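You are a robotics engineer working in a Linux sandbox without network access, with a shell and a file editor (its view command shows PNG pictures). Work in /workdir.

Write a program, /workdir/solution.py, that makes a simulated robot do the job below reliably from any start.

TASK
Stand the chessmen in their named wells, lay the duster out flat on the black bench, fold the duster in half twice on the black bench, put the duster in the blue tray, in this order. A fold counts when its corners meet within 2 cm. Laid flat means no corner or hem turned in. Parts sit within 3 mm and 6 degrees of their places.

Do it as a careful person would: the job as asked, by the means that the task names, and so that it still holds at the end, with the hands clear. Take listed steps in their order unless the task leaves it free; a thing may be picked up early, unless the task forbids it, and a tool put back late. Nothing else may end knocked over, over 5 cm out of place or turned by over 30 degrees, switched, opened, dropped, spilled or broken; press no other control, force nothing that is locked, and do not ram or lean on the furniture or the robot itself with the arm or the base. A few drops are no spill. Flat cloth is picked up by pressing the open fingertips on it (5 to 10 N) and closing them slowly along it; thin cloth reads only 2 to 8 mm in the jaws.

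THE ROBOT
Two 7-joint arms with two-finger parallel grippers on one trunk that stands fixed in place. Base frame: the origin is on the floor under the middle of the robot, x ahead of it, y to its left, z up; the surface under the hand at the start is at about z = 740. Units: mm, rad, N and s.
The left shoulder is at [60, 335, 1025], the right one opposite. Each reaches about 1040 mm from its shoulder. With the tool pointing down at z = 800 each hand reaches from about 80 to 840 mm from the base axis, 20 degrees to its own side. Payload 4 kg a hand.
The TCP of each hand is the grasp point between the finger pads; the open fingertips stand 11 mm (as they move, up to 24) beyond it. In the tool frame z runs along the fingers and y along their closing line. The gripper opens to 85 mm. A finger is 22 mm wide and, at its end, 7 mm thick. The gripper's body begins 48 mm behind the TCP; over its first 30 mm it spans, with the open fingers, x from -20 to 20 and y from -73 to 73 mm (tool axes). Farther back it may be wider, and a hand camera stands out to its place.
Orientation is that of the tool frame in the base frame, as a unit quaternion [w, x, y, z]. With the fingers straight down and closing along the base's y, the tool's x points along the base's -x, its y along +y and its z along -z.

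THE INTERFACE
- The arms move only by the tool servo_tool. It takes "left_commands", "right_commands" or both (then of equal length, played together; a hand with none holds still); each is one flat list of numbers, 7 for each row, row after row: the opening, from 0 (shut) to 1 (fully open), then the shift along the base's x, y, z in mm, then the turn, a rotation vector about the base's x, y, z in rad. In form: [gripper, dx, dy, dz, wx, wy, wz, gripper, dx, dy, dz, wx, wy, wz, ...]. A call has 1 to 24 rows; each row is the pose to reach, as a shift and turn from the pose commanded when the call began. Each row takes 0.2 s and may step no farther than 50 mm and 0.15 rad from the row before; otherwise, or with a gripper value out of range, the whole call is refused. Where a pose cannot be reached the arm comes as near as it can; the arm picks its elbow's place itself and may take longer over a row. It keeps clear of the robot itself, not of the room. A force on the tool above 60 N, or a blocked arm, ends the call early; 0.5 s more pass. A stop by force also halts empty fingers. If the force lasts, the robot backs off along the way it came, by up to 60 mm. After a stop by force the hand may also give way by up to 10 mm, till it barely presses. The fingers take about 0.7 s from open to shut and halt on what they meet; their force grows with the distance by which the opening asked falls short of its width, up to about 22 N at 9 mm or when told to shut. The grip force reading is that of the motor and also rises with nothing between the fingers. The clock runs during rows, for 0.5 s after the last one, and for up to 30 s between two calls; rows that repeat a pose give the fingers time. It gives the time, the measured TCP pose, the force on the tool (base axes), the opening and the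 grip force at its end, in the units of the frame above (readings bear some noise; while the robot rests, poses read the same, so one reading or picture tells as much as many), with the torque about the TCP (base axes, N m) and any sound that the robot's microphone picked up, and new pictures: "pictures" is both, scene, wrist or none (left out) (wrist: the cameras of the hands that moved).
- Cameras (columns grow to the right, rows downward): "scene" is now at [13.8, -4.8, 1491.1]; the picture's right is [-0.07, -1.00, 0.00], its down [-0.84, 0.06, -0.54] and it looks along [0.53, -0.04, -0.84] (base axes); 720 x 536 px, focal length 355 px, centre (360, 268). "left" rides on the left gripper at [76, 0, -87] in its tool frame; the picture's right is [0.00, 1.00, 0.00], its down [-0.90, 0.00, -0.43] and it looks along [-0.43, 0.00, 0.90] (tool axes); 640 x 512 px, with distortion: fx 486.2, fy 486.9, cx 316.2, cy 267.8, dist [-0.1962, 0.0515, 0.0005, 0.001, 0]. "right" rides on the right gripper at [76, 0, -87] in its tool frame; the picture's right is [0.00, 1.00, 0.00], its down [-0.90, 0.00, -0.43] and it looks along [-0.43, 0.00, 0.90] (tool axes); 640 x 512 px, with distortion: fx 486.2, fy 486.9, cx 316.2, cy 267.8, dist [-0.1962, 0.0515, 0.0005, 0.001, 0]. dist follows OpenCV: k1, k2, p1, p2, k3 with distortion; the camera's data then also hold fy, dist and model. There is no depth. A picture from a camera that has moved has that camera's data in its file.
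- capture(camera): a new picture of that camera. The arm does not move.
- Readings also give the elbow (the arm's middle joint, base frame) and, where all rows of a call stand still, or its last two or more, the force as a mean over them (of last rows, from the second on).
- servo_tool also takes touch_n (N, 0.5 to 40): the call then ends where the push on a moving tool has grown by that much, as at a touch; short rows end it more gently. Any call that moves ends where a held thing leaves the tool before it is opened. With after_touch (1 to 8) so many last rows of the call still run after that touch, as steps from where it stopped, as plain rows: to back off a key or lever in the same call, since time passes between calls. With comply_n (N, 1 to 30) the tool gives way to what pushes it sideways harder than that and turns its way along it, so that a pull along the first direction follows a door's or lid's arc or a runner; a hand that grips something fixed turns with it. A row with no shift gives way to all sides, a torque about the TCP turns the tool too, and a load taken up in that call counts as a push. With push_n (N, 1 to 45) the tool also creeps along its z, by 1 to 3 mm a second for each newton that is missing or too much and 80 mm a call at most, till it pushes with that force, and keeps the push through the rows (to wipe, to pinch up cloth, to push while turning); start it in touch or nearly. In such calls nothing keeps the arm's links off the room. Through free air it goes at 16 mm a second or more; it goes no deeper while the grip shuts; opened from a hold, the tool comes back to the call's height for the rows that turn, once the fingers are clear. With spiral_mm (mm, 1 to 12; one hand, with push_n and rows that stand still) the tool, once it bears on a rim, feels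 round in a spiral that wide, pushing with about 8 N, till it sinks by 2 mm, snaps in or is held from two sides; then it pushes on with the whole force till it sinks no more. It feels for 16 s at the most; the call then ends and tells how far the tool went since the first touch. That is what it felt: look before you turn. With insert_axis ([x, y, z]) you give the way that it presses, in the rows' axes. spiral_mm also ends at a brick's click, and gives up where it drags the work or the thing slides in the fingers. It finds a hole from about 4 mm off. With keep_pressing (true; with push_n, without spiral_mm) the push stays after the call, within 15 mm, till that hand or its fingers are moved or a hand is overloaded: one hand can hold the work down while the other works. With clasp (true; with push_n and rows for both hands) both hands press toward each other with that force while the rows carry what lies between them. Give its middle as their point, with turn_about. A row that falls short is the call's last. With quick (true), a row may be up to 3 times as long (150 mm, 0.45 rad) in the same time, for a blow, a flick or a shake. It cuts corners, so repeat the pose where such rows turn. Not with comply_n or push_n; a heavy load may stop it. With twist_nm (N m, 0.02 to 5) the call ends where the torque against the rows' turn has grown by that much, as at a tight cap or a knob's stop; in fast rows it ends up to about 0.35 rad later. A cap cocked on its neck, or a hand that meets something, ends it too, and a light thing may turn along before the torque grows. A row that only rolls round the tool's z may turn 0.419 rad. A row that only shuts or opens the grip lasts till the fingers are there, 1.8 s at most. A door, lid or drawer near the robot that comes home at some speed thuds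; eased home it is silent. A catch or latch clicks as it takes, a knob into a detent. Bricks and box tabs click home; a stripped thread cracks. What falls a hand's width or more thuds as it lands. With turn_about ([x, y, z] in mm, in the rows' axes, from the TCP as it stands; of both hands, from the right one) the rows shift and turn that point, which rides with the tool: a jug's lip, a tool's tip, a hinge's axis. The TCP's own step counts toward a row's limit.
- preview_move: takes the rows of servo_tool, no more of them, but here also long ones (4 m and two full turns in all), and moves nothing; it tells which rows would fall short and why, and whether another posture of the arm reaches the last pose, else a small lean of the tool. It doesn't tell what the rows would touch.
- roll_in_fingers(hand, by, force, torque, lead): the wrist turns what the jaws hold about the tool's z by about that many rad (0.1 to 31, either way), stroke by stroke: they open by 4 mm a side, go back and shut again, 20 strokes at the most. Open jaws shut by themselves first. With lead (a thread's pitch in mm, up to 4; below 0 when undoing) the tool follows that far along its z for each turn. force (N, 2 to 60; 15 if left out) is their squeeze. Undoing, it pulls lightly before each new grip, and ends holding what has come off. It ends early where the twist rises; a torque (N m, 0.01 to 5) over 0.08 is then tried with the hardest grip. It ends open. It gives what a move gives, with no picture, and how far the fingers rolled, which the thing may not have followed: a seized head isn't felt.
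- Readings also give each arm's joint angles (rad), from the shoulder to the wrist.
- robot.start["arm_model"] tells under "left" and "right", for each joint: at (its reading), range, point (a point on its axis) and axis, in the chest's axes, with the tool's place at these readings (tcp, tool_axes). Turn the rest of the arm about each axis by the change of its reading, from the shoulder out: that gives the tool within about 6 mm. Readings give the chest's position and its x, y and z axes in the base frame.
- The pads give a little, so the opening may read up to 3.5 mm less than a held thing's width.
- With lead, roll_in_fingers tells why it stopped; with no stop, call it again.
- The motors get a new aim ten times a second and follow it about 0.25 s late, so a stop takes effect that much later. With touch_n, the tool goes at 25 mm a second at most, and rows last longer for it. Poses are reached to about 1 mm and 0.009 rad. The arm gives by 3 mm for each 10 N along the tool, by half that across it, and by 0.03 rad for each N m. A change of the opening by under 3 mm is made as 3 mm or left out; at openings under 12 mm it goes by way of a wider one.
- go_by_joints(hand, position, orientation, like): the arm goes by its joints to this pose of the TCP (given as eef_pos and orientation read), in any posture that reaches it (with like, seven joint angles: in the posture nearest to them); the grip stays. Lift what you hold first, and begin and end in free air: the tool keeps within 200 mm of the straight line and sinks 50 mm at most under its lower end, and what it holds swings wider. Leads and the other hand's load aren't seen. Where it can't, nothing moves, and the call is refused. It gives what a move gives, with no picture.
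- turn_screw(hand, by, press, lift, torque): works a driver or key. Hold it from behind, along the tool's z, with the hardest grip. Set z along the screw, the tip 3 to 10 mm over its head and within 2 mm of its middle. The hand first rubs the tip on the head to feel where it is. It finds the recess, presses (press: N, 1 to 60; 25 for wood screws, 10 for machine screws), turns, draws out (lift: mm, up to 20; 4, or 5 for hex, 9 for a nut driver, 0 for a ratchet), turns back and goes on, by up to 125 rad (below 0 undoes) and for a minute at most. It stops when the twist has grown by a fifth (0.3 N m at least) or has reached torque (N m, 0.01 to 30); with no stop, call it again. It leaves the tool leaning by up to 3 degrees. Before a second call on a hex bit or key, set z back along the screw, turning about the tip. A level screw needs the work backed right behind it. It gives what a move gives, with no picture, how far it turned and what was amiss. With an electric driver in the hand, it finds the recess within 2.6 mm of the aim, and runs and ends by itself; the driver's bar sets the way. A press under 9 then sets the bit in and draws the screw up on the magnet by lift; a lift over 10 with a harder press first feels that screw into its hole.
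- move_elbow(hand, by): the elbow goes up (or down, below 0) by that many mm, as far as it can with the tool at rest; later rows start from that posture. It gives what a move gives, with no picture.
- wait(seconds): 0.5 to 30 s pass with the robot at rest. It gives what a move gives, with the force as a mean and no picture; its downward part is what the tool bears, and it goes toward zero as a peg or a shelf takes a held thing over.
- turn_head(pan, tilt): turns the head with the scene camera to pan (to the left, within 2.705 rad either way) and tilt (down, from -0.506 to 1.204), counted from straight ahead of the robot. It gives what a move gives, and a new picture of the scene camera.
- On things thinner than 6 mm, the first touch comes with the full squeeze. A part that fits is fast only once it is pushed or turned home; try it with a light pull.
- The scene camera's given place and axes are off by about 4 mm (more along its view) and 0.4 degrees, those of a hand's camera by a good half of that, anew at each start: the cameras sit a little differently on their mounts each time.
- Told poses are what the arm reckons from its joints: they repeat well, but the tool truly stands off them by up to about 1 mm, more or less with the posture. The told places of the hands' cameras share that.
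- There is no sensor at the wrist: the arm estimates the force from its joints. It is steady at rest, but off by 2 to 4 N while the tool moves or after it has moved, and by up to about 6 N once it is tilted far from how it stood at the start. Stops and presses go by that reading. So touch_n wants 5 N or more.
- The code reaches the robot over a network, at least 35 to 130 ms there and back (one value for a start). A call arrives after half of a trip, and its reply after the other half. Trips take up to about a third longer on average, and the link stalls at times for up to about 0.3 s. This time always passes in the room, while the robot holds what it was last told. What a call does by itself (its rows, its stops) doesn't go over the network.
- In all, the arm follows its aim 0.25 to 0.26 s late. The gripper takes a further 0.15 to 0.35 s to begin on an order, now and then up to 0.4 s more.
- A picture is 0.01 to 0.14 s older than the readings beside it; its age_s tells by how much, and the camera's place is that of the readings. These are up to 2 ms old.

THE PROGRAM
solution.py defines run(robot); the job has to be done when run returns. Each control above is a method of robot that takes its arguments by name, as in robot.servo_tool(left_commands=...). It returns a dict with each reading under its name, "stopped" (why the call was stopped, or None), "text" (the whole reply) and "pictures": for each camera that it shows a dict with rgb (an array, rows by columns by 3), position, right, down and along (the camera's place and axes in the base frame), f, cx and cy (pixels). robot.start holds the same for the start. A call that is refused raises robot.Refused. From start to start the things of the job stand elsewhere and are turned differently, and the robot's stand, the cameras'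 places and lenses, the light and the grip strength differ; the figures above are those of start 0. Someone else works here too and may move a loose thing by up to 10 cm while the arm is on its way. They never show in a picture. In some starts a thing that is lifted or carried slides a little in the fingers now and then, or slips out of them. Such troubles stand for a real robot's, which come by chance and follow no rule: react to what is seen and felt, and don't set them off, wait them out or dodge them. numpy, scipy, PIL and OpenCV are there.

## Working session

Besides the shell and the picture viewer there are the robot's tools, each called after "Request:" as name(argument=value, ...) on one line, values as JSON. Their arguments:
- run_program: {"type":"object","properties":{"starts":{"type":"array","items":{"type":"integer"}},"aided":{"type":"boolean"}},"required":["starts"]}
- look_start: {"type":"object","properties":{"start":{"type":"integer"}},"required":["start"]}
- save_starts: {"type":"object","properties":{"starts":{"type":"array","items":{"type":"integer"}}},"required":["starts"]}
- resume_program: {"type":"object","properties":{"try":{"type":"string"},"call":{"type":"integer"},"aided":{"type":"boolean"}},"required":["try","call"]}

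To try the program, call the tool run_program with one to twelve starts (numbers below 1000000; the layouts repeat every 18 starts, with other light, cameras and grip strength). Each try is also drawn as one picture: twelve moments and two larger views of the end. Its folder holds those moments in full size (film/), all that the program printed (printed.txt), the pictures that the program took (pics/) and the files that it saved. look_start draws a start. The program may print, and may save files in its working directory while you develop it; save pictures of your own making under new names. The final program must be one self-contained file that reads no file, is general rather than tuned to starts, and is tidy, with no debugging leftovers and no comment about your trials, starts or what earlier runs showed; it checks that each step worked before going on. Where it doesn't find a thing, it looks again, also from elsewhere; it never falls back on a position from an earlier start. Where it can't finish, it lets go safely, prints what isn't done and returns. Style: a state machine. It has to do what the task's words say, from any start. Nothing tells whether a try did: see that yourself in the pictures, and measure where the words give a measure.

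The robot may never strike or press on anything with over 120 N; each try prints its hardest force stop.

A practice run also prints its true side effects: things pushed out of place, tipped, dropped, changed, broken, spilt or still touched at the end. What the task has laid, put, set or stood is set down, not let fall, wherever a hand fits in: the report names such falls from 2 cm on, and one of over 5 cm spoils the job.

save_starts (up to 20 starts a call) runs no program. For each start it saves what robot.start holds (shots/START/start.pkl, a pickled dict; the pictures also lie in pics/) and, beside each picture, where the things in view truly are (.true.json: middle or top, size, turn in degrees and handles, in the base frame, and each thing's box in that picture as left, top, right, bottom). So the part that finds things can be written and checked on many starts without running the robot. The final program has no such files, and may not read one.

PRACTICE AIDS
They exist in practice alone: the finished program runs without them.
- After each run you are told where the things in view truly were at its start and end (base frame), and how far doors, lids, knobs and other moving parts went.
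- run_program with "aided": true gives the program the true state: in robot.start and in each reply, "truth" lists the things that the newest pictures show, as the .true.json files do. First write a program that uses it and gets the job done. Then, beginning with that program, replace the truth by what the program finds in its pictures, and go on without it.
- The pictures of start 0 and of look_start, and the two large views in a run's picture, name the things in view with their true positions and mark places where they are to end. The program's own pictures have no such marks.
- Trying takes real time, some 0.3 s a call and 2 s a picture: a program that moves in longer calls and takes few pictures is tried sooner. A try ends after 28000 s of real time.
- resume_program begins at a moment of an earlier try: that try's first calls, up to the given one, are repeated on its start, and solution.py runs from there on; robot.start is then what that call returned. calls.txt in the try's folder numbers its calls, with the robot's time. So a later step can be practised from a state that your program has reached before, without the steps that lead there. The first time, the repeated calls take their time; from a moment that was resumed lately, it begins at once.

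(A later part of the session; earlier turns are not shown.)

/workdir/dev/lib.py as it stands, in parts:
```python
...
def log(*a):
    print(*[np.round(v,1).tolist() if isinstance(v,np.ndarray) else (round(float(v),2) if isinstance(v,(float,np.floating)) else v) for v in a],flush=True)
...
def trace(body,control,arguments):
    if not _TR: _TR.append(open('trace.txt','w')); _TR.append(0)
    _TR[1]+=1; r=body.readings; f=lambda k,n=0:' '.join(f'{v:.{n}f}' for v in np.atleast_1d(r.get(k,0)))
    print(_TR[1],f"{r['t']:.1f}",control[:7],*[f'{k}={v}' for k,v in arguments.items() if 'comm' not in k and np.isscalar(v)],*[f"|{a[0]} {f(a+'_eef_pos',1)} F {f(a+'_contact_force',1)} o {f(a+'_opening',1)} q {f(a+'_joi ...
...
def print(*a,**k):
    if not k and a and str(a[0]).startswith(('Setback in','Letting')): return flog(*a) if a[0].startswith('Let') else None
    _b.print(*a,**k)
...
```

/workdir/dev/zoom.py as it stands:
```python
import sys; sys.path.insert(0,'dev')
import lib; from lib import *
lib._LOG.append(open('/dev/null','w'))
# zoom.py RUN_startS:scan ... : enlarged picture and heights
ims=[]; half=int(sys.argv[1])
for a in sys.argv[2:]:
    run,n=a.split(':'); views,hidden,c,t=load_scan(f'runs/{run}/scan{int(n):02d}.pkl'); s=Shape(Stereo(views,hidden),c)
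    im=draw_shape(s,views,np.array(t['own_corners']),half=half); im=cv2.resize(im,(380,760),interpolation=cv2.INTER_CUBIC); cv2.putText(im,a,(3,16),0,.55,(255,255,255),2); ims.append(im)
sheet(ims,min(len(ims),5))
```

View /workdir/pics/m.png

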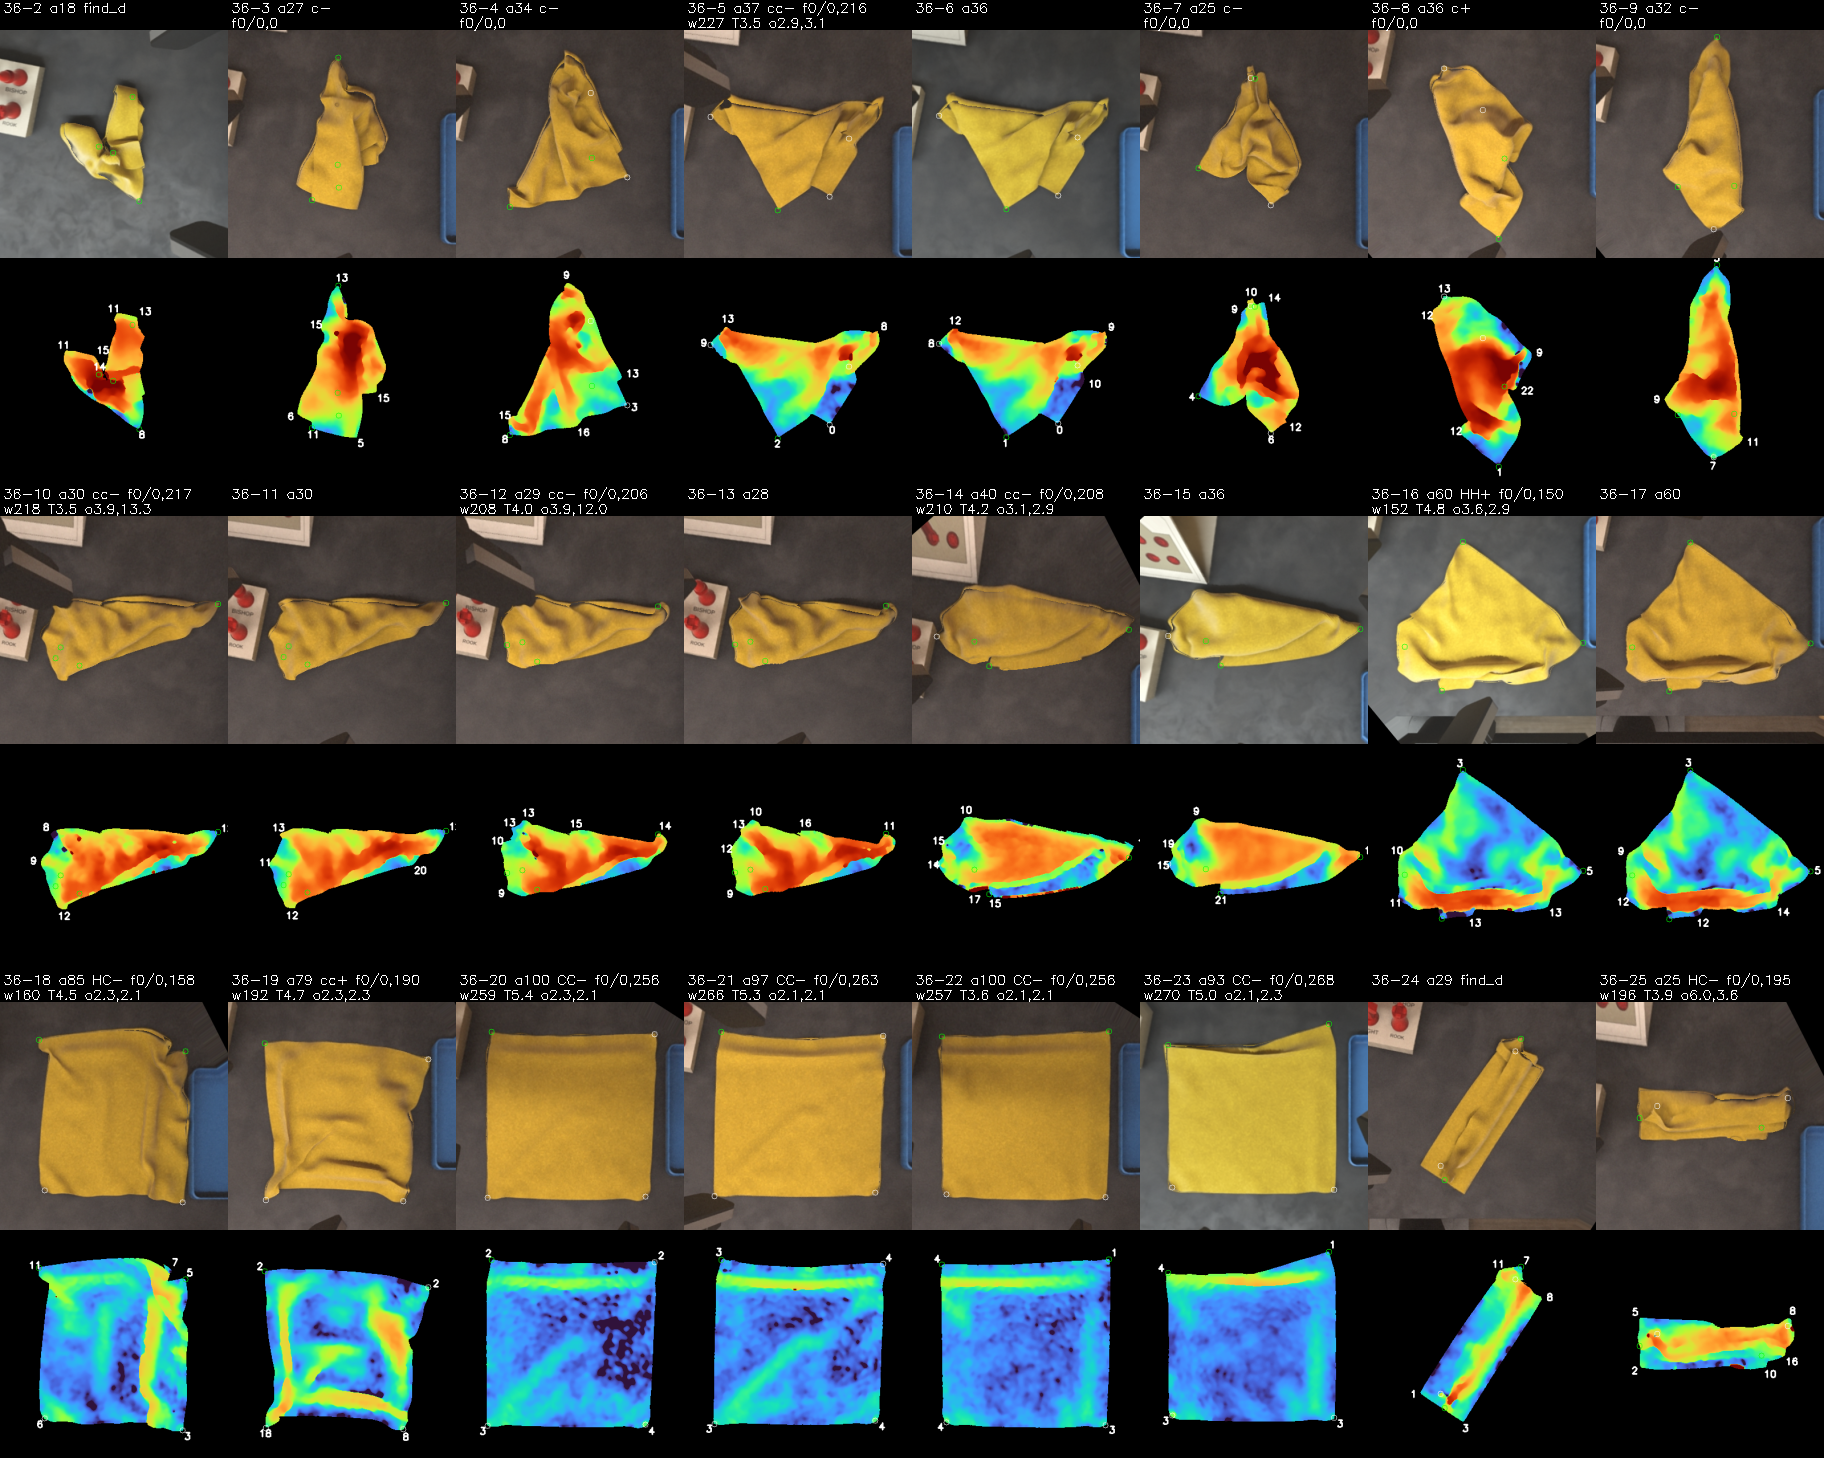

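```bash
cd /workdir && cat src/b_arm.py; python3 -c "
import pickle,numpy as np
d=pickle.load(open('shots/0/start.pkl','rb'))
for k in ('left','right'):
    m=d['arm_model'][k]
    print(k,[(j['range']) for j in (m['joints'] if isinstance(m,dict) and 'joints' in m else m)])
"
```

```text
# ---------------------------------------------------------------- arms

FULL_OPENING = 85.0
UPPER_ARM, FOREARM, WRIST_TO_TCP = 421.0, 314.4, 309.5
ROWS_PER_CALL = 20


def fingertip_reach(opening):
    """How far the fingertips stand beyond the TCP at this opening."""
    return np.interp(opening, [0, 20, 43, 65, 85], [24.0, 23.6, 21.6, 17.5, 11.0])


class Arm:
    """One arm: its readings, what it can reach, and straight paths for it."""

    def __init__(self, body, name):
        self.body, self.name = body, name
        self.side = 1 if name == 'left' else -1
        self.shoulder = np.array([60.0, 335.0 * self.side, 1025.0])
        self.grip = min(self.opening, FULL_OPENING)

    def reading(self, key):
        return np.array(self.body.readings[f'{self.name}_{key}'], float)

    @property
    def position(self):
        return self.reading('eef_pos')

    @property
    def frame(self):
        return Rotation.from_quat(np.roll(self.reading('orientation'), -1)).as_matrix()

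    @property
    def opening(self):
        return float(self.reading('opening'))

    @property
    def fingertips(self):
        return self.position + fingertip_reach(self.opening) * self.frame[:, 2]

    @property
    def roll(self):
        return np.pi - self.side * self.reading('joint angles')[6]

    def posture(self, position, frame):
        """With the elbow up: shoulder-to-wrist span, wrist bend, wrist roll (0..2 pi), and the
        upper arm's bearing and rise."""
        reach = np.asarray(position, float) - WRIST_TO_TCP * frame[:, 2] - self.shoulder
        span = np.linalg.norm(reach)
        cos_rise = (UPPER_ARM ** 2 + span ** 2 - FOREARM ** 2) / (2 * UPPER_ARM * span)
        rise = np.arccos(np.clip(cos_rise, -1, 1)) + np.arcsin(reach[2] / span)
        elbow = UPPER_ARM * np.append(np.cos(rise) * unit(reach[:2]), np.sin(rise))
        forearm = unit(reach - elbow)
        hinge = unit(np.cross(forearm, frame[:, 2]))
        bend = np.arccos(np.clip(forearm @ frame[:, 2], -1, 1))
        roll = np.arctan2(-hinge @ frame[:, 0], hinge @ frame[:, 1]) % (2 * np.pi)
        return span, bend, roll, bearing(reach), rise

    def can_reach(self, position, frame):
        span, bend, roll, _, _ = self.posture(position, frame)
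        return 256 < span < 718 and 0.25 < bend < 1.95 and abs(roll - np.pi) < 2.85

    def strain(self, position, frame):
        """Zero for an easy pose, one at the limit of a joint; an upright upper arm adds a little."""
        span, bend, roll, _, rise = self.posture(position, frame)
        return max(0, (span - 640) / 75, (330 - span) / 70, (bend - 1.6) / 0.35, (0.6 - bend) / 0.35,
                   (abs(roll - np.pi) - 1.9) / 0.8, min((rise - 1.25) / 0.35, 0.7))

    def high_elbow(self, position, frame):
        _, _, _, toward, rise = self.posture(position, frame)
        return self.shoulder + UPPER_ARM * np.append(np.cos(rise) * heading(toward), np.sin(rise))

    def links(self, position, frame):
        """Points along the arm and the hand, and at the camera, with the elbow up."""
        elbow = self.high_elbow(position, frame)
        wrist, steps = position - WRIST_TO_TCP * frame[:, 2], np.linspace(0, 1, 9)[:, None]
        bumps = position + np.array([(50, 0, -105), (45, 0, -160), (0, 25, -70), (0, -25, -70)]) @ frame.T
        return np.concatenate([elbow + 0.5 * steps[::2] * (self.shoulder - elbow), elbow + steps * (wrist - elbow),
                               wrist + 0.7 * steps * (position - wrist), bumps])

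    def raise_elbow(self):
        """Swings the elbow up, out of the other arm's way, if it has drifted aside."""
        if np.linalg.norm(self.reading('elbow') - self.high_elbow(self.position, self.frame)) > 45:
            before=self.reading('elbow') #DBG
            self.body.call('move_elbow', hand=self.name, by=150)
            flog('  elbow',self.name,before,self.reading('elbow'),self.high_elbow(self.position, self.frame)) #DBG

    def straighten(self):
        """Brings the elbow back up if the arm has wound itself into an odd posture."""
        joints = self.reading('joint angles')
        span, bend, roll, toward, rise = self.posture(self.position, self.frame)
        if max(abs(joints[0] + self.side * toward), abs(joints[2]), abs(joints[4])) > 1.3:
            elbow = np.arccos(np.clip((span ** 2 - UPPER_ARM ** 2 - FOREARM ** 2) / (2 * UPPER_ARM * FOREARM), -1, 1))
            like = [-self.side * toward, np.pi / 2 - rise, 0, elbow, 0, bend, self.side * (np.pi - roll)]
            flog('straighten',self.name,joints,np.array(like)) #DBG
            self.body.call('go_by_joints', hand=self.name, position=self.position.tolist(),
                           orientation=self.reading('orientation').tolist(), like=[float(q) for q in like])

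    def path(self, waypoints, step=45.0, start=None):
        """Rows (grip, position, frame) through waypoints (position, frame), either may be None.

        The wrist turns the way round that keeps its last joint in range.
        """
        position, frame, roll = self.position if start is None else start, self.frame, self.roll
        swing, yaw = swing_and_yaw(frame)
        toward = bearing(position - WRIST_TO_TCP * frame[:, 2] - self.reading('elbow'))
        rows = []
        for goal, goal_frame in waypoints:
            goal = position if goal is None else np.asarray(goal, float)
            keep_frame = goal_frame is None
            goal_frame = frame if keep_frame else goal_frame
            goal_swing, goal_yaw = swing_and_yaw(goal_frame)
            _, _, goal_roll, goal_toward, _ = self.posture(goal, goal_frame)
            expected = 0.0 if keep_frame else goal_roll - roll + wrap(goal_toward - toward)
            yaw_change = expected + wrap(goal_yaw - yaw - expected)
            swing_change = np.linalg.norm(goal_swing - swing)
            count = int(np.ceil(max(np.linalg.norm(goal - position) / step,
                                    (abs(yaw_change) + swing_change) / 0.14, 1)))
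            for t in np.arange(1, count + 1) / count:
                between = turn(swing + t * (goal_swing - swing)) @ tool_frame(yaw + t * yaw_change)
                rows.append((self.grip, position + t * (goal - position), between))
            roll += yaw_change - wrap(goal_toward - toward)
            position, frame, swing, yaw, toward = goal, goal_frame, goal_swing, goal_yaw, goal_toward
        return rows

    def move(self, *waypoints, step=45.0, grip=None):
        if grip is not None:
            self.grip = grip
        self.body.play({self: self.path(waypoints, step)})

    def shift(self, by, step=45.0, **options):
        """A straight move relative to the commanded pose. Tells whether it was stopped."""
        count = int(np.clip(np.ceil(np.linalg.norm(by) / step), 1, 24))
        rows = [[self.grip / FULL_OPENING, *np.multiply(by, (k + 1) / count), 0, 0, 0]
                for k in range(count)]
        return self.body.servo({self: rows}, **options)

    def set_grip(self, opening, rows=1, **options):
        steps = np.linspace(self.grip, opening, rows + 1)[1:]
        self.grip = opening
        self.body.servo({self: [[g / FULL_OPENING, 0, 0, 0, 0, 0, 0] for g in steps]}, **options)


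class Body:
    """The robot: both arms, the head and the cameras."""

    def __init__(self, robot):
        self.robot = robot
        self.readings = dict(robot.start)
        self.left, self.right = Arm(self, 'left'), Arm(self, 'right')
        self.arms = (self.left, self.right)
        self.mount_errors = {}

    def call(self, control, **arguments):
        try:
            reply = getattr(self.robot, control)(**arguments)
        except self.robot.Refused as refusal:
            raise Setback(f'{control} was refused: {refusal}') from refusal
        self.readings.update(reply)
        trace(self,control,arguments) #DBG
        return reply

    def servo(self, rows_by_arm, **options):
        commands = {f'{arm.name}_commands': [float(v) for row in rows for v in row]
                    for arm, rows in rows_by_arm.items()}
        return bool(self.call('servo_tool', **commands, **options)['stopped'])

    def play(self, paths, tolerance=8.0):
        """Plays the arms' paths together, and raises a Setback if one does not get there."""
        count = max(len(path) for path in paths.values())
        bases = {arm: (arm.position, arm.frame) for arm in paths}
        for first in range(0, count, ROWS_PER_CALL):
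            rows = {arm: [] for arm in paths}
            for arm, path in paths.items():
                origin, origin_frame = bases[arm]
                for k in range(first, min(first + ROWS_PER_CALL, count)):
                    grip, position, frame = path[min(k, len(path) - 1)]
                    rows[arm].append([grip / FULL_OPENING, *(position - origin),
                                      *rotvec_of(frame @ origin_frame.T)])
                arm.grip, bases[arm] = grip, (position, frame)
            stopped = self.servo(rows)
            for arm, (position, frame) in bases.items():
                if (np.linalg.norm(arm.position - position) > tolerance
                        or np.linalg.norm(rotvec_of(frame @ arm.frame.T)) > 0.08):
                    why = self.readings['stopped'] if stopped else 'out of reach'
                    flog('short',arm.name,arm.position,position,rotvec_of(frame @ arm.frame.T)*57,arm.reading('joint angles'),self.readings['stopped']) #DBG
                    raise Setback(f'the {arm.name} hand did not arrive: {why}')

    def other(self, arm):
        return self.left if arm is self.right else self.right

    def gap_between(self, poses):
        """How near the middle lines of the two arms come, given a pose for each."""
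        left, right = (arm.links(*poses[arm]) for arm in self.arms)
        return np.linalg.norm(left[:, None] - right, axis=2).min()

    def look(self, camera):
        picture = self.call('capture', camera=camera)['pictures'][camera]
        return View(picture, self.mount_errors.get(camera))

    def aim_head(self, point):
        """Turns the head toward a point and returns its view."""
        pan = bearing(point)
        tilt = min(np.arctan2(1490.0 - point[2], np.hypot(point[0], point[1])), 1.2)
        return View(self.call('turn_head', pan=pan, tilt=float(tilt))['pictures']['scene'])
Traceback (most recent call last):
  File "<string>", line 6, in <module>
    print(k,[(j['range']) for j in (m['joints'] if isinstance(m,dict) and 'joints' in m else m)])
              ~^^^^^^^^^
TypeError: string indices must be integers, not 'str'
```

```bash
cd /workdir && grep -n "push_n=5.0" runs/062_start36/trace.txt | cut -d: -f1 | tr '\n' ' '; echo; sed -n 719,725p runs/062_start36/trace.txt | cut -c1-230;  sed -n 628,634p runs/062_start36/trace.txt | cut -c1-230; grep -n -A2 -B1 "push_n=5.0" runs/062_start31/trace.txt | tail -5 | cut -c1-230; grep -E "^(73[6-9]|740) " runs/062_start36/calls.txt | cut -c1-400; for s in 21 26 31 36 37 38 48 52 58 60 61 64; do echo -n "$s: "; grep stretched runs/062_start$s/log.txt | awk '{print $4; print $5}' | sort -n | uniq -c | head -3 | tr '\n' ' '; echo; done
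```

```text
37 38 259 260 283 284 315 316 348 349 371 372 396 397 430 431 466 467 503 504 540 541 578 579 607 608 637 638 663 664 691 692 718 719 773 774 810 811 842 843 880 881 917 918 955 956 979 980 1010 1011 1045 1046 1071 1072 1101 1102 1126 1127 1153 1154 1182 1183 1209 1210 
719 1305.8 servo_t push_n=5.0 |l 557.1 -10.6 767.5 F -0.1 -1.3 3.0 o 48.4 q 0.5 1.0 -0.3 1.2 0.3 1.0 0.8 |r 557.4 -294.8 762.8 F 0.3 3.0 0.2 o 48.1 q -0.1 0.8 -0.3 1.7 0.3 0.7 1.3 
720 1308.0 servo_t |l 558.0 -10.8 907.4 F -0.8 -1.0 2.1 o 48.4 q 0.5 0.8 -0.3 1.1 0.2 1.3 0.9 |r 557.5 -294.7 901.2 F 1.1 3.0 -1.1 o 48.1 q -0.2 0.6 -0.4 1.5 0.3 1.0 1.4 
721 1311.9 servo_t |l 449.6 380.4 999.7 F 0.0 -1.2 0.7 o 48.4 q -0.0 0.1 0.1 1.9 -0.0 0.9 0.1 |r 351.0 -266.7 1067.8 F 0.6 0.7 -1.2 o 84.8 q -0.7 -0.2 -0.2 2.2 -0.7 1.2 1.3 
722 1311.9 capture camera=right |l 449.6 380.4 999.7 F 0.0 -1.2 0.7 o 48.4 q -0.0 0.1 0.1 1.9 -0.0 0.9 0.1 |r 351.0 -266.7 1067.8 F 0.6 0.7 -1.2 o 84.8 q -0.7 -0.2 -0.2 2.2 -0.7 1.2 1.3 
723 1314.1 servo_t |l 449.7 380.2 999.6 F -0.6 -1.3 1.3 o 48.4 q -0.0 0.1 0.1 1.9 -0.0 0.9 0.1 |r 423.7 -200.8 1077.0 F -0.7 0.9 -0.3 o 84.8 q -0.4 0.1 -0.6 1.7 -0.2 1.2 0.6 
724 1314.1 capture camera=right |l 449.7 380.2 999.6 F -0.6 -1.3 1.3 o 48.4 q -0.0 0.1 0.1 1.9 -0.0 0.9 0.1 |r 423.7 -200.8 1077.0 F -0.7 0.9 -0.3 o 84.8 q -0.4 0.1 -0.6 1.7 -0.2 1.2 0.6 
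725 1316.0 servo_t |l 449.7 380.2 999.6 F -0.4 -1.1 0.5 o 48.4 q -0.0 0.1 0.1 1.9 -0.0 0.9 0.1 |r 356.2 -129.5 1076.0 F 1.7 0.8 0.5 o 84.8 q -0.3 -0.1 -0.8 1.9 -0.1 1.0 0.4 
628 1118.9 servo_t |l 329.4 -33.2 1088.0 F -0.2 -0.2 2.5 o 2.3 q 0.8 0.3 -0.2 1.3 0.1 1.5 0.3 |r 330.4 -270.8 1088.6 F -0.5 2.5 -0.7 o 2.1 q 0.2 -0.1 0.0 1.8 -0.0 1.4 -1.9 
629 1119.6 servo_t |l 329.4 -30.2 1088.1 F -0.2 0.0 2.4 o 2.3 q 0.8 0.3 -0.2 1.3 0.1 1.5 0.3 |r 329.8 -274.0 1088.7 F -0.6 2.8 -0.4 o 2.1 q 0.2 -0.1 0.0 1.8 -0.0 1.4 -1.9 
630 1120.4 servo_t |l 329.6 -26.9 1088.0 F -0.3 -0.7 2.5 o 2.3 q 0.8 0.3 -0.2 1.3 0.1 1.5 0.3 |r 329.8 -276.4 1088.6 F -0.1 3.0 -0.2 o 2.1 q 0.2 -0.1 0.0 1.8 -0.0 1.4 -1.9 
631 1121.2 servo_t |l 329.9 -24.6 1088.0 F -0.1 -1.3 2.1 o 2.3 q 0.8 0.3 -0.2 1.3 0.1 1.5 0.3 |r 330.6 -279.2 1088.9 F -0.6 3.6 0.0 o 2.1 q 0.2 -0.1 0.0 1.8 -0.0 1.4 -1.9 
632 1121.9 servo_t |l 328.6 -22.4 1087.8 F 0.1 -4.0 2.4 o 2.3 q 0.8 0.3 -0.2 1.3 0.1 1.5 0.3 |r 330.2 -281.1 1088.6 F -0.3 6.8 0.0 o 2.1 q 0.2 -0.1 0.0 1.8 -0.0 1.4 -1.9 
633 1122.7 servo_t |l 330.0 -23.5 1089.7 F 0.1 -2.1 2.1 o 2.3 q 0.8 0.3 -0.2 1.3 0.1 1.5 0.3 |r 330.1 -280.5 1089.7 F -0.4 4.9 0.1 o 2.1 q 0.2 -0.1 0.0 1.8 0.0 1.4 -1.9 
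634 1125.8 servo_t quick=True |l 330.5 -23.2 1089.9 F -0.2 -2.3 2.1 o 2.3 q 0.7 0.3 -0.2 1.3 0.1 1.5 0.3 |r 330.5 -280.6 1089.4 F 1.5 4.4 0.6 o 2.1 q 0.2 -0.1 0.0 1.8 0.0 1.4 -1.9 
345-345 567.5 servo_t |l 368.2 82.6 776.0 F -0.9 -3.4 1.8 o 2.0 q 0.8 0.6 0.1 2.0 -0.2 0.5 -1.9 |r 368.8 -177.7 775.6 F 2.1 5.1 -0.2 o 2.0 q 0.7 0.6 0.3 2.2 -0.4 0.4 -1.6 
346:346 569.7 servo_t push_n=5.0 |l 368.6 82.6 769.0 F -0.9 -5.2 0.1 o 2.0 q 0.8 0.6 0.1 2.0 -0.2 0.5 -1.9 |r 368.6 -177.7 765.3 F 2.1 5.5 5.5 o 2.0 q 0.6 0.6 0.2 2.2 -0.4 0.4 -1.6 
347:347 571.6 servo_t push_n=5.0 |l 323.1 95.4 763.3 F -2.1 0.6 0.6 o 48.4 q 0.8 0.6 0.1 2.2 -0.2 0.4 -1.9 |r 324.0 -186.2 762.4 F 3.7 -0.9 5.0 o 48.4 q 0.6 0.6 0.2 2.3 -0.4 0.2 -1.6 
348-348 573.9 servo_t |l 323.4 95.5 903.4 F 0.6 1.1 -1.0 o 48.4 q 0.9 0.3 0.3 2.0 -0.1 0.8 -2.0 |r 322.6 -186.0 900.0 F 2.0 -1.6 -0.8 o 48.0 q 0.9 0.2 0.5 2.2 -0.1 0.8 -1.9 
349-349 577.8 servo_t |l 449.4 379.8 999.9 F -1.6 2.3 -0.3 o 48.4 q -0.3 0.1 -0.2 1.9 0.0 0.9 -0.0 |r 352.1 -26.9 1067.0 F 3.2 -2.6 0.6 o 84.8 q 1.5 0.2 0.3 1.7 0.6 1.3 -2.1 
736 1348.5 s servo_tool
737 1351.5 s servo_tool
738 1352.7 s servo_tool
739 1365.6 s servo_tool
740 1367.2 s servo_tool
21:      27 2.0      14 2.5       3 2.8 
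26:       8 2.1       2 2.4       1 3.1 
31:       4 2.0       2 2.3       1 2.9 
36:      17 2.1      15 2.3       5 2.9 
37:       4 2.1       3 2.3       1 2.7 
38:       6 2.0       4 2.4       2 2.8 
48:      41 2.0       5 2.4       4 2.9 
52:       4 1.9       2 2.4       1 2.9 
58:      17 2.0       9 2.4       5 2.8 
60:      35 1.9      13 2.5       7 2.8 
61:       2 2.0       4 2.5       1 2.8 
64:       1 1.6       5 2.0       5 2.4 
```

```bash
cd /workdir && cat > dev/t_rel.py <<'EOF'
import sys,glob,re,numpy as np
reach=lambda o:np.interp(o,[0,20,43,65,85],[24.0,23.6,21.6,17.5,11.0])
rows=[]
for run in sys.argv[1:]:
  for d in sorted(glob.glob(f'runs/{run}_start*')):
    T=[l for l in open(d+'/trace.txt')]
    rel=[]
    for i,l in enumerate(T):
        if 'push_n=5.0' in l and i and 'push_n=5.0' in T[i-1]:
            def P(l):
                out=[]
                for p in l.split('|')[1:3]:
                    w=p.split(); out.append((float(w[3]),float(w[7]),float(w[9])))
                return out
            rel.append((float(l.split()[1]),P(T[i-2]),P(T[i-1]),P(l),P(T[i+1])))
    L=open(d+'/log.txt').read().splitlines(); note=None
    for i,l in enumerate(L):
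        w=l.split()
        if not w: continue
        if w[0]=='spread': note=w[3]
        if w[0]=='scan' and w[1]!='by' and note:
            t=float(w[w.index('t')+1]); r=[x for x in rel if 0<t-x[0]<40]
            u=[x for x in L[i:i+9] if 'untidy' in x][:1]
            if r and u and note[:2]=='CC':
                m=eval(re.search(r'\[.*?\]',u[0]).group()); r=r[-1]
                rows.append((d[5:],w[1],note,float(w[3]),max(m),m[1],m[5],[round(z-reach(o)-740,1) for z,f,o in r[2]],[round(z-reach(o)-740,1) for z,f,o in r[3]],[f for z,f,o in r[3]],[f for z,f,o in r[4]]))
            note=None
for r in sorted(rows,key=lambda r:max(r[8])):
    if r[3]>.9: print(*[np.round(v,2).tolist() if not isinstance(v,str) else v for v in r])
EOF
python3 dev/t_rel.py 060 061 062
```

```text
061_start19 20 CC+ 0.97 5.32 1.6 0.95 [1.5, 1.8] [1.3, 1.5] [4.1, 4.9] [-0.1, -1.0]
060_start2 16 CC- 1.0 1.79 1.66 1.09 [1.6, 5.2] [1.6, 1.7] [5.5, -1.3] [-0.9, -2.0]
060_start2 17 CC- 1.03 1.24 0.24 0.45 [1.4, 2.2] [1.7, 1.1] [3.6, 3.5] [-0.5, -1.1]
061_start19 11 CC- 1.03 0.68 0.54 0.46 [1.3, 1.2] [1.7, 1.4] [4.6, 2.9] [-1.7, -0.9]
062_start21 11 CC- 1.03 0.85 0.29 0.52 [1.3, 0.9] [1.7, 1.1] [3.0, 6.2] [-0.1, 1.0]
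062_start21 26 CC- 1.03 2.99 0.12 0.49 [1.2, 4.3] [1.6, 1.7] [7.2, -0.7] [-1.1, 0.1]
062_start26 7 CC+ 0.91 12.29 4.88 1.49 [3.5, 1.7] [1.6, 1.7] [1.8, 4.4] [0.6, -0.6]
062_start58 7 CC- 1.01 1.33 0.53 0.78 [1.3, 4.7] [1.6, 1.7] [4.9, 5.6] [0.7, -0.6]
062_start58 23 CC+ 0.99 3.56 1.07 0.69 [1.2, 1.4] [1.7, 1.6] [3.2, 3.4] [-0.3, -3.0]
060_start2 18 CC- 1.04 1.11 0.14 0.43 [1.3, 0.9] [1.8, 1.4] [4.5, 1.8] [-0.8, -2.1]
061_start19 9 CC- 1.02 0.89 0.57 0.6 [1.2, 1.1] [1.8, 1.6] [5.3, 6.3] [-1.2, 0.1]
061_start19 22 CC- 1.03 1.08 0.29 0.43 [1.8, 1.1] [1.8, 1.5] [2.5, 7.0] [-1.9, -2.3]
062_start21 30 CC- 1.01 1.5 1.5 1.04 [2.1, 1.0] [1.8, 1.2] [5.6, 5.0] [-1.9, -1.9]
062_start26 8 CC- 1.02 0.84 0.55 0.71 [3.4, 1.6] [1.6, 1.8] [2.1, 3.7] [0.1, -0.2]
062_start58 8 CC- 1.03 0.77 0.33 0.38 [1.1, 1.9] [1.7, 1.8] [5.9, 3.8] [0.8, -1.2]
062_start58 24 CC+ 1.0 2.1 0.83 0.58 [1.3, 1.3] [1.7, 1.8] [4.2, 5.3] [-0.9, -1.6]
062_start58 25 CC+ 1.03 0.5 0.23 0.44 [1.4, 1.4] [1.8, 1.8] [3.7, 5.2] [-1.4, -1.8]
062_start60 35 CC- 0.92 10.55 2.17 1.31 [1.4, 1.7] [1.8, 1.5] [2.5, 3.8] [-0.7, -0.3]
062_start60 41 CC+ 0.96 6.28 1.79 0.91 [1.1, 1.9] [1.8, 1.7] [4.7, 6.9] [-0.3, -2.5]
060_start1 14 CC- 1.01 0.73 0.65 0.68 [1.9, 1.9] [1.9, 0.8] [1.0, 4.4] [-1.5, 0.1]
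061_start19 23 CC- 1.02 1.13 0.38 0.52 [1.7, 1.1] [1.9, 1.6] [6.4, 3.3] [0.0, 0.7]
061_start19 26 CC- 1.03 0.71 0.44 0.56 [1.3, 2.5] [1.9, 1.7] [8.7, 6.1] [-1.2, -0.7]
061_start42 28 CC- 1.02 0.8 0.7 0.63 [1.0, 1.5] [1.6, 1.9] [3.1, 5.8] [-0.9, -0.3]
061_start43 9 CC- 1.0 2.65 1.74 1.37 [2.7, 1.9] [1.7, 1.9] [3.1, 0.9] [0.1, 1.1]
061_start45 8 CC+ 1.03 0.8 0.29 0.59 [1.2, 1.7] [1.7, 1.9] [2.6, 5.2] [-1.2, -0.3]
062_start21 36 CC- 1.03 0.76 0.37 0.76 [1.3, 1.1] [1.9, 1.2] [5.2, 6.7] [-1.7, 1.1]
062_start60 24 CC- 0.99 3.53 1.87 1.28 [1.4, 1.3] [1.9, 1.6] [4.1, 5.8] [-2.3, -1.6]
062_start60 36 CC+ 0.97 5.47 1.7 1.24 [1.6, 1.3] [1.9, 1.6] [3.5, 5.0] [-1.0, -0.4]
062_start61 9 CC- 1.02 0.75 0.39 0.52 [1.4, 0.0] [1.9, 0.4] [4.1, 1.3] [0.8, -0.1]
060_start13 7 CC- 1.03 1.18 0.5 0.61 [1.1, 2.9] [1.6, 2.0] [5.6, 6.4] [-1.0, -1.1]
060_start13 8 CC- 1.03 0.65 0.47 0.46 [1.0, 1.5] [1.6, 2.0] [4.9, 4.9] [-0.9, -0.8]
060_start6 8 CC+ 0.99 3.31 1.77 1.04 [1.0, 5.3] [1.8, 2.0] [2.2, 0.0] [-1.4, -1.4]
061_start19 8 CC+ 1.01 1.44 0.66 0.58 [2.9, 1.1] [1.5, 2.0] [5.1, 3.4] [-2.4, 0.5]
061_start19 24 CC- 1.03 1.29 0.56 0.5 [1.7, 1.0] [2.0, 1.4] [6.0, 6.5] [-1.5, 1.3]
061_start40 30 CC+ 1.0 2.46 0.71 0.52 [1.4, 4.7] [1.8, 2.0] [5.4, 4.0] [-1.7, -1.3]
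061_start42 6 CC+ 1.01 1.47 0.66 0.7 [1.4, 1.6] [1.9, 2.0] [3.7, 5.6] [-0.5, -1.0]
061_start42 7 CC- 1.02 0.51 0.51 0.46 [1.0, 2.2] [1.6, 2.0] [3.6, 6.0] [-1.7, -1.1]
062_start58 37 CC- 1.02 0.8 0.48 0.66 [3.6, 1.5] [2.0, 1.7] [2.5, 6.3] [1.1, -0.6]
062_start60 13 CC- 1.02 0.98 0.43 0.41 [2.5, 1.5] [2.0, 1.7] [5.3, 6.7] [-0.4, -1.7]
062_start60 25 CC- 0.99 3.48 1.91 1.31 [1.3, 1.3] [2.0, 1.5] [4.3, 5.7] [0.7, -0.2]
062_start64 9 CC- 1.04 0.81 0.34 0.36 [1.4, 1.3] [1.9, 2.0] [5.0, 5.3] [-1.5, 0.2]
060_start1 12 CC- 1.02 2.34 0.48 0.81 [1.7, 1.5] [2.1, 1.9] [3.8, 6.2] [-3.7, 1.4]
061_start33 9 CC- 1.03 0.54 0.54 0.43 [1.7, 1.4] [2.1, 1.9] [4.8, 3.8] [-2.4, -0.4]
061_start46 10 CC- 1.03 0.82 0.19 0.49 [1.4, 5.3] [2.1, 1.6] [4.0, 2.0] [-0.3, 1.4]
061_start46 22 CC- 1.02 1.1 0.32 0.55 [2.9, 2.5] [2.1, 2.0] [2.8, 6.8] [0.8, 0.7]
060_start1 10 CC- 0.98 4.88 2.78 1.61 [3.7, 1.5] [2.2, 1.8] [7.4, 4.8] [-4.1, 0.0]
061_start40 11 CC- 1.03 0.96 0.26 0.5 [1.8, 1.8] [1.9, 2.2] [5.6, 6.2] [-1.4, 0.3]
061_start46 20 CC- 1.02 1.12 0.85 0.79 [2.3, 3.3] [2.2, 1.8] [1.4, 1.7] [1.5, -0.8]
062_start52 8 CC- 1.02 0.98 0.66 0.54 [1.7, 1.0] [2.2, 0.7] [4.2, 3.8] [-0.6, 0.6]
062_start60 32 CC- 0.99 3.52 1.61 1.39 [1.4, 1.5] [2.2, 1.7] [3.1, 4.1] [-2.0, -2.6]
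062_start21 29 CC- 1.03 1.12 0.47 0.75 [1.2, 2.0] [1.6, 2.3] [5.4, 1.1] [-2.3, 0.6]
062_start64 7 CC+ 0.94 8.88 3.01 1.4 [1.9, 3.5] [2.3, 2.1] [2.8, 1.1] [-1.0, 0.7]
060_start3 13 CC- 0.97 5.46 2.02 1.18 [8.3, 2.4] [2.4, 1.0] [-0.5, 3.1] [-1.7, -0.1]
061_start34 6 CC- 0.99 3.28 1.43 1.45 [4.4, 2.2] [2.4, 2.2] [0.5, 1.1] [-0.4, 0.5]
062_start21 27 CC- 0.99 3.53 1.65 1.31 [5.6, 3.2] [1.6, 2.4] [6.4, -0.2] [-0.7, 0.8]
061_start42 27 CC- 1.0 2.13 1.47 0.7 [1.5, 2.6] [1.5, 2.5] [4.8, 5.7] [0.6, -0.5]
061_start46 8 CC- 1.01 1.64 0.72 0.72 [3.2, 4.2] [2.2, 2.5] [3.1, 0.0] [-0.8, 0.6]
061_start40 31 CC- 1.03 0.79 0.28 0.41 [1.3, 3.5] [1.9, 2.6] [4.6, 0.7] [-1.4, -0.8]
062_start21 10 CC- 0.99 3.38 2.37 1.52 [1.3, 3.4] [1.8, 2.6] [4.1, 1.3] [-2.3, -0.8]
062_start21 31 CC- 0.93 9.55 4.09 2.33 [7.9, 3.7] [2.6, 1.6] [-1.0, 2.1] [-0.8, 0.7]
060_start2 21 CC+ 1.03 0.67 0.49 0.67 [3.9, 0.9] [2.7, 1.7] [0.2, 3.3] [-1.1, -1.2]
062_start21 33 CC- 0.92 10.59 4.35 1.36 [2.9, 1.4] [2.6, 2.7] [-0.7, 0.4] [-0.6, -1.0]
062_start31 6 CC+ 1.01 0.92 0.76 0.66 [5.0, 1.3] [2.7, 1.8] [0.6, 5.0] [-1.0, -0.8]
060_start16 14 CC- 1.02 0.79 0.43 0.59 [2.7, 1.7] [2.8, 2.2] [5.6, 5.6] [0.6, -1.9]
061_start23 8 CC+ 1.03 0.59 0.25 0.47 [3.4, 1.1] [2.8, 1.4] [0.7, 6.5] [-0.9, -0.8]
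060_start1 11 CC+ 1.01 1.33 0.96 0.7 [1.4, 4.2] [2.0, 3.0] [5.0, 0.8] [-2.1, -1.3]
061_start43 15 CC- 1.0 2.31 1.97 1.28 [2.3, 2.4] [3.0, 2.1] [0.6, -0.3] [1.8, 1.8]
060_start14 10 CC+ 1.02 0.82 0.82 0.66 [1.5, 3.1] [2.0, 3.1] [4.0, -1.2] [0.3, -1.3]
060_start0 6 CC- 0.94 8.98 2.71 2.1 [6.5, 1.8] [3.2, 1.7] [0.9, 3.4] [1.0, 0.0]
062_start36 20 CC- 1.0 2.5 0.76 0.84 [2.8, 1.8] [3.2, 1.8] [2.5, 3.1] [1.0, -1.0]
062_start58 36 CC- 0.97 5.89 2.0 1.27 [2.3, 1.2] [3.2, 1.6] [1.3, 6.5] [0.8, -2.1]
060_start12 7 CC- 1.03 0.61 0.38 0.42 [1.1, 4.0] [1.7, 3.3] [3.0, 1.0] [0.7, 0.7]
061_start43 13 CC- 0.99 3.33 1.77 1.31 [2.8, 3.4] [1.8, 3.3] [0.6, 1.4] [1.2, 1.4]
062_start21 35 CC- 1.0 1.82 1.09 1.05 [8.2, 3.2] [1.7, 3.3] [1.0, -0.3] [-1.1, 1.5]
061_start43 12 CC- 1.04 1.1 -0.01 0.46 [3.5, 1.4] [3.4, 1.6] [0.3, 3.1] [0.2, 1.6]
061_start43 22 CC- 1.03 1.21 0.2 0.46 [4.4, 4.6] [3.4, 1.8] [-0.1, 1.5] [0.6, 1.4]
061_start8 9 CC+ 1.03 0.65 0.61 0.53 [3.3, 1.9] [3.4, 2.3] [4.3, 5.1] [-1.2, -0.4]
062_start37 7 CC- 1.01 1.07 0.55 0.72 [3.9, 4.5] [3.5, 1.9] [1.3, 3.0] [0.0, -1.9]
060_start8 13 CC+ 1.0 2.27 0.88 0.65 [3.0, 2.1] [3.6, 2.0] [4.2, 6.4] [0.7, -0.9]
062_start21 25 CC- 1.02 2.65 0.34 0.75 [1.1, 4.3] [1.6, 3.6] [5.5, 2.3] [-1.6, 1.0]
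062_start36 40 CC- 1.0 1.92 0.52 0.74 [3.4, 2.4] [3.6, 1.9] [1.9, 5.3] [1.5, -0.5]
062_start38 10 CC- 1.02 0.68 0.53 0.35 [2.3, 6.6] [2.0, 3.8] [2.2, 0.3] [-0.6, 0.7]
061_start46 19 CC- 1.01 1.65 1.25 0.87 [2.1, 3.9] [1.8, 4.0] [3.1, 1.5] [0.5, 0.0]
061_start8 34 CC+ 0.91 12.52 3.03 1.53 [4.9, 1.9] [4.0, 2.3] [5.5, 2.9] [-0.3, 1.1]
062_start37 8 CC- 1.03 0.72 0.3 0.46 [4.1, 1.5] [4.0, 1.7] [0.9, 4.2] [1.4, 0.3]
060_start0 8 CC- 1.02 0.81 0.52 0.77 [4.0, 3.3] [4.1, 3.6] [1.0, -0.2] [2.7, 0.9]
060_start17 7 CC- 1.03 0.76 0.44 0.76 [1.7, 5.0] [2.3, 4.1] [3.4, 0.9] [0.1, -1.6]
061_start43 6 CC- 0.99 3.06 2.03 1.26 [4.0, 1.8] [4.1, 1.8] [-0.2, 4.0] [0.3, 0.8]
061_start0 27 CC- 1.0 2.23 2.23 1.32 [3.3, 1.7] [4.2, 1.8] [1.0, 3.5] [1.5, 1.8]
061_start43 18 CC- 1.02 1.19 0.3 0.47 [5.3, 3.2] [4.2, 2.5] [1.1, 0.9] [0.6, 1.7]
061_start8 8 CC- 0.99 2.83 1.75 0.79 [3.7, 3.4] [4.3, 3.1] [4.5, 5.3] [-1.3, -1.0]
061_start8 35 CC- 1.02 0.98 0.79 0.56 [4.0, 2.5] [4.4, 2.9] [3.8, 4.8] [-0.6, 1.2]
061_start43 24 CC- 1.03 0.96 0.67 0.68 [1.6, 5.0] [1.9, 4.5] [3.9, 0.1] [1.5, 1.4]
061_start45 7 CC- 0.99 2.84 1.22 1.1 [9.4, 5.1] [4.5, 2.9] [-1.9, 0.2] [-0.6, 0.5]
061_start8 21 CC- 1.04 0.56 0.27 0.45 [5.1, 2.1] [4.5, 3.0] [5.1, 5.9] [-0.6, -1.5]
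060_start8 14 CC- 1.02 0.95 0.95 0.45 [3.8, 2.0] [4.6, 3.0] [4.2, 4.9] [0.0, -0.5]
060_start8 25 CC- 1.01 0.93 0.76 0.76 [4.0, 2.0] [4.6, 2.8] [4.8, 5.1] [0.9, -0.1]
061_start43 14 CC- 1.04 1.03 0.17 0.52 [3.5, 3.1] [2.2, 4.6] [1.5, 0.7] [-0.2, 0.5]
062_start36 42 CC- 0.98 4.95 2.99 1.56 [3.6, 1.6] [4.6, 1.9] [1.5, 6.9] [1.7, 0.7]
061_start40 10 CC+ 1.01 1.69 0.66 0.56 [11.1, 1.6] [4.7, 2.1] [-1.0, 5.4] [-2.1, -2.9]
061_start43 8 CC+ 1.01 1.34 0.95 1.03 [5.1, 6.5] [1.9, 4.7] [2.5, -0.2] [-0.5, -0.2]
061_start43 5 CC- 1.01 1.63 0.76 0.51 [4.8, 3.5] [4.8, 2.9] [1.0, -0.4] [0.1, -0.1]
061_start43 10 CC- 0.98 4.43 2.13 1.44 [5.4, 4.0] [5.1, 4.7] [2.3, 0.2] [0.4, 0.7]
060_start16 12 CC- 1.0 2.12 0.73 0.9 [5.0, 4.3] [5.2, 1.7] [1.1, 4.3] [1.8, -3.1]
061_start43 19 CC- 0.97 5.26 3.09 1.46 [3.6, 5.8] [2.9, 5.3] [1.6, 1.1] [-0.1, 0.7]
061_start19 21 CC+ 1.0 1.85 1.0 0.73 [7.2, 1.2] [5.4, 1.6] [0.5, 7.1] [-0.3, 0.0]
061_start43 20 CC- 1.03 1.14 0.12 0.52 [4.9, 3.4] [5.4, 2.0] [1.1, 1.4] [0.5, 1.8]
060_start14 9 CC+ 1.02 2.72 0.83 0.84 [2.1, 5.6] [2.2, 5.5] [1.4, -0.6] [-0.4, 0.3]
062_start38 9 CC+ 1.01 1.06 0.93 0.7 [4.2, 3.7] [5.5, 4.1] [1.3, 1.8] [0.0, 0.4]
060_start16 13 CC- 0.98 4.39 1.69 1.44 [4.3, 10.6] [5.3, 5.6] [1.0, -0.2] [0.0, -0.3]
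061_start43 16 CC- 0.98 3.9 1.79 1.34 [6.9, 3.9] [5.6, 3.5] [0.4, 1.8] [1.3, 1.6]
061_start8 7 CC+ 0.95 7.58 3.19 1.66 [8.5, 1.9] [5.6, 2.9] [-0.8, -0.1] [0.3, -1.5]
062_start38 8 CC- 0.96 6.16 3.0 1.61 [2.3, 4.3] [1.9, 5.6] [0.9, 2.6] [-0.7, 1.4]
060_start1 13 CC- 1.02 2.03 1.05 1.21 [13.5, 1.3] [5.7, 1.7] [-3.1, 5.5] [-3.1, 1.1]
061_start43 21 CC- 0.99 3.6 1.83 1.3 [5.4, 3.9] [5.8, 3.7] [1.7, 1.4] [0.5, 1.1]
061_start43 23 CC- 1.02 1.09 0.64 0.67 [1.6, 5.1] [2.0, 5.8] [1.0, 0.6] [1.2, 1.4]
061_start46 23 CC- 1.02 0.7 0.7 0.68 [5.1, 1.3] [5.8, 2.2] [1.3, 5.9] [-1.0, -0.6]
061_start0 26 CC- 1.01 1.78 1.78 1.06 [4.5, 2.6] [6.1, 2.0] [1.8, 4.9] [1.4, 0.7]
062_start52 7 CC+ 0.98 4.76 1.55 0.75 [1.7, 6.4] [2.2, 6.2] [7.2, -0.1] [-0.8, -0.3]
062_start48 14 CC- 1.03 0.93 0.36 0.57 [1.2, 5.2] [1.9, 6.4] [5.1, 2.4] [-2.2, 1.2]
062_start36 44 CC- 1.01 0.95 0.75 0.67 [4.6, 1.7] [6.5, 1.9] [1.4, 4.2] [3.0, 0.1]
061_start19 25 CC- 1.01 1.39 1.39 1.19 [1.8, 11.9] [1.9, 6.6] [2.1, 1.3] [-0.5, -1.8]
061_start34 7 CC+ 1.02 0.89 0.89 0.65 [0.2, 5.5] [0.2, 6.6] [2.7, 0.8] [-1.5, 0.1]
061_start46 18 CC+ 0.99 3.85 1.2 0.74 [1.7, 6.8] [2.1, 6.6] [0.9, 0.1] [0.1, -0.2]
061_start0 25 CC- 0.99 2.83 1.78 0.96 [12.5, 1.6] [6.7, 1.9] [1.4, 5.3] [0.8, -0.2]
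061_start46 9 CC- 1.02 1.12 0.4 0.87 [2.1, 9.4] [2.2, 6.8] [3.9, 3.6] [-1.1, -0.4]
062_start36 23 CC- 0.93 9.76 6.17 1.55 [5.2, 3.1] [6.9, 2.2] [3.0, 0.2] [2.1, -1.1]
061_start43 7 CC- 0.95 8.02 3.32 2.06 [8.4, 4.4] [7.0, 3.9] [1.4, 1.0] [0.8, 0.6]
062_start36 22 CC- 1.0 1.86 1.19 1.17 [5.1, 2.0] [7.0, 1.9] [0.5, 3.5] [2.3, -0.2]
062_start36 43 CC- 0.99 2.88 1.31 0.89 [4.5, 3.5] [7.0, 2.0] [1.7, 0.2] [2.4, -0.5]
060_start16 11 CC+ 1.01 1.61 1.3 1.07 [6.6, 2.4] [7.1, 1.8] [0.2, 4.6] [2.7, -1.1]
062_start64 8 CC- 1.01 1.06 0.81 0.54 [1.8, 9.6] [2.0, 7.2] [4.5, 0.5] [0.0, -0.5]
062_start48 27 CC- 1.0 3.43 2.85 1.62 [1.2, 6.0] [1.9, 7.3] [4.0, 3.3] [-1.6, 0.6]
061_start46 21 CC- 0.98 4.46 2.21 1.39 [3.4, 7.5] [1.8, 7.7] [1.9, -0.3] [0.8, 0.9]
062_start48 12 CC- 0.96 7.02 4.2 4.52 [1.2, 6.1] [1.7, 7.8] [5.0, 3.0] [-1.9, 1.3]
062_start48 25 CC- 0.94 8.68 5.07 2.44 [1.3, 6.4] [1.8, 7.9] [4.9, 2.2] [-1.9, 1.7]
062_start48 29 CC- 1.03 0.88 0.36 0.88 [2.0, 7.7] [1.8, 8.7] [6.8, 3.1] [0.4, 3.5]
062_start60 26 CC- 0.96 6.65 3.17 1.31 [14.1, 2.4] [8.7, 1.8] [0.5, 7.6] [-1.2, -1.9]
062_start36 21 CC- 0.97 5.2 1.42 1.18 [8.0, 6.8] [9.2, 6.0] [2.7, 1.3] [1.6, -0.6]
060_start12 6 CC+ 0.98 4.75 1.26 0.86 [2.0, 6.1] [2.9, 9.4] [0.5, 1.3] [0.2, 0.8]
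062_start48 24 CC+ 0.99 3.66 2.2 1.08 [1.2, 7.0] [1.9, 10.0] [4.4, 1.8] [-2.1, 0.2]
```

```bash
cd /workdir && python3 dev/zoom.py 110 062_start48:15 062_start48:16 062_start48:31 062_start48:32 062_start58:10 062_start58:27 062_start58:39 062_start58:40 062_start21:16 062_start21:39 && cat dev/e_batch.py
```

```text
_SN=[0]
def SNAP(job,txt,arm=None):
    b=job.body; arm=arm or (job.right if job.right.grip==0 else job.left); v=b.look(arm.name); t=true_duster(b)
    im=cv2.resize(v.rgb[75:525,28:703],(300,200),interpolation=cv2.INTER_AREA); cv2.putText(im,f'{_N[0]} {txt} {arm.name[0]} {job.left.opening:.1f} {job.right.opening:.1f}',(3,14),0,.45,(255,0,0),1)
    cv2.imwrite(f'snap{_SN[0]:02d}_{txt}.png',im[...,::-1]); _SN[0]+=1
    if t:
        C=np.array(t['own_corners']); flog('  snap',txt,'call',_TR[1],*[x for a in b.arms for x in (a.name[0],a.fingertips,a.opening)],(C-arm.fingertips).round().astype(int).tolist())
def run(robot):
    job=Job(robot)
    job.work(job.prepare,10); job.work(job.clear_stand,150); n=len(job.seated)
    done=job.work(job.find_duster,72); t=true_duster(job.body); C=np.array(t['own_corners']) if t else np.zeros((4,3))
    ok=done and job.work(job.survey,50)
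    job.park(); log('seated',n,ok,'duster',done,'gap',np.linalg.norm(C[:,None]-C,axis=2).max(),'t',job.body.readings['t'],'rt',_time.time()-_T0)
```

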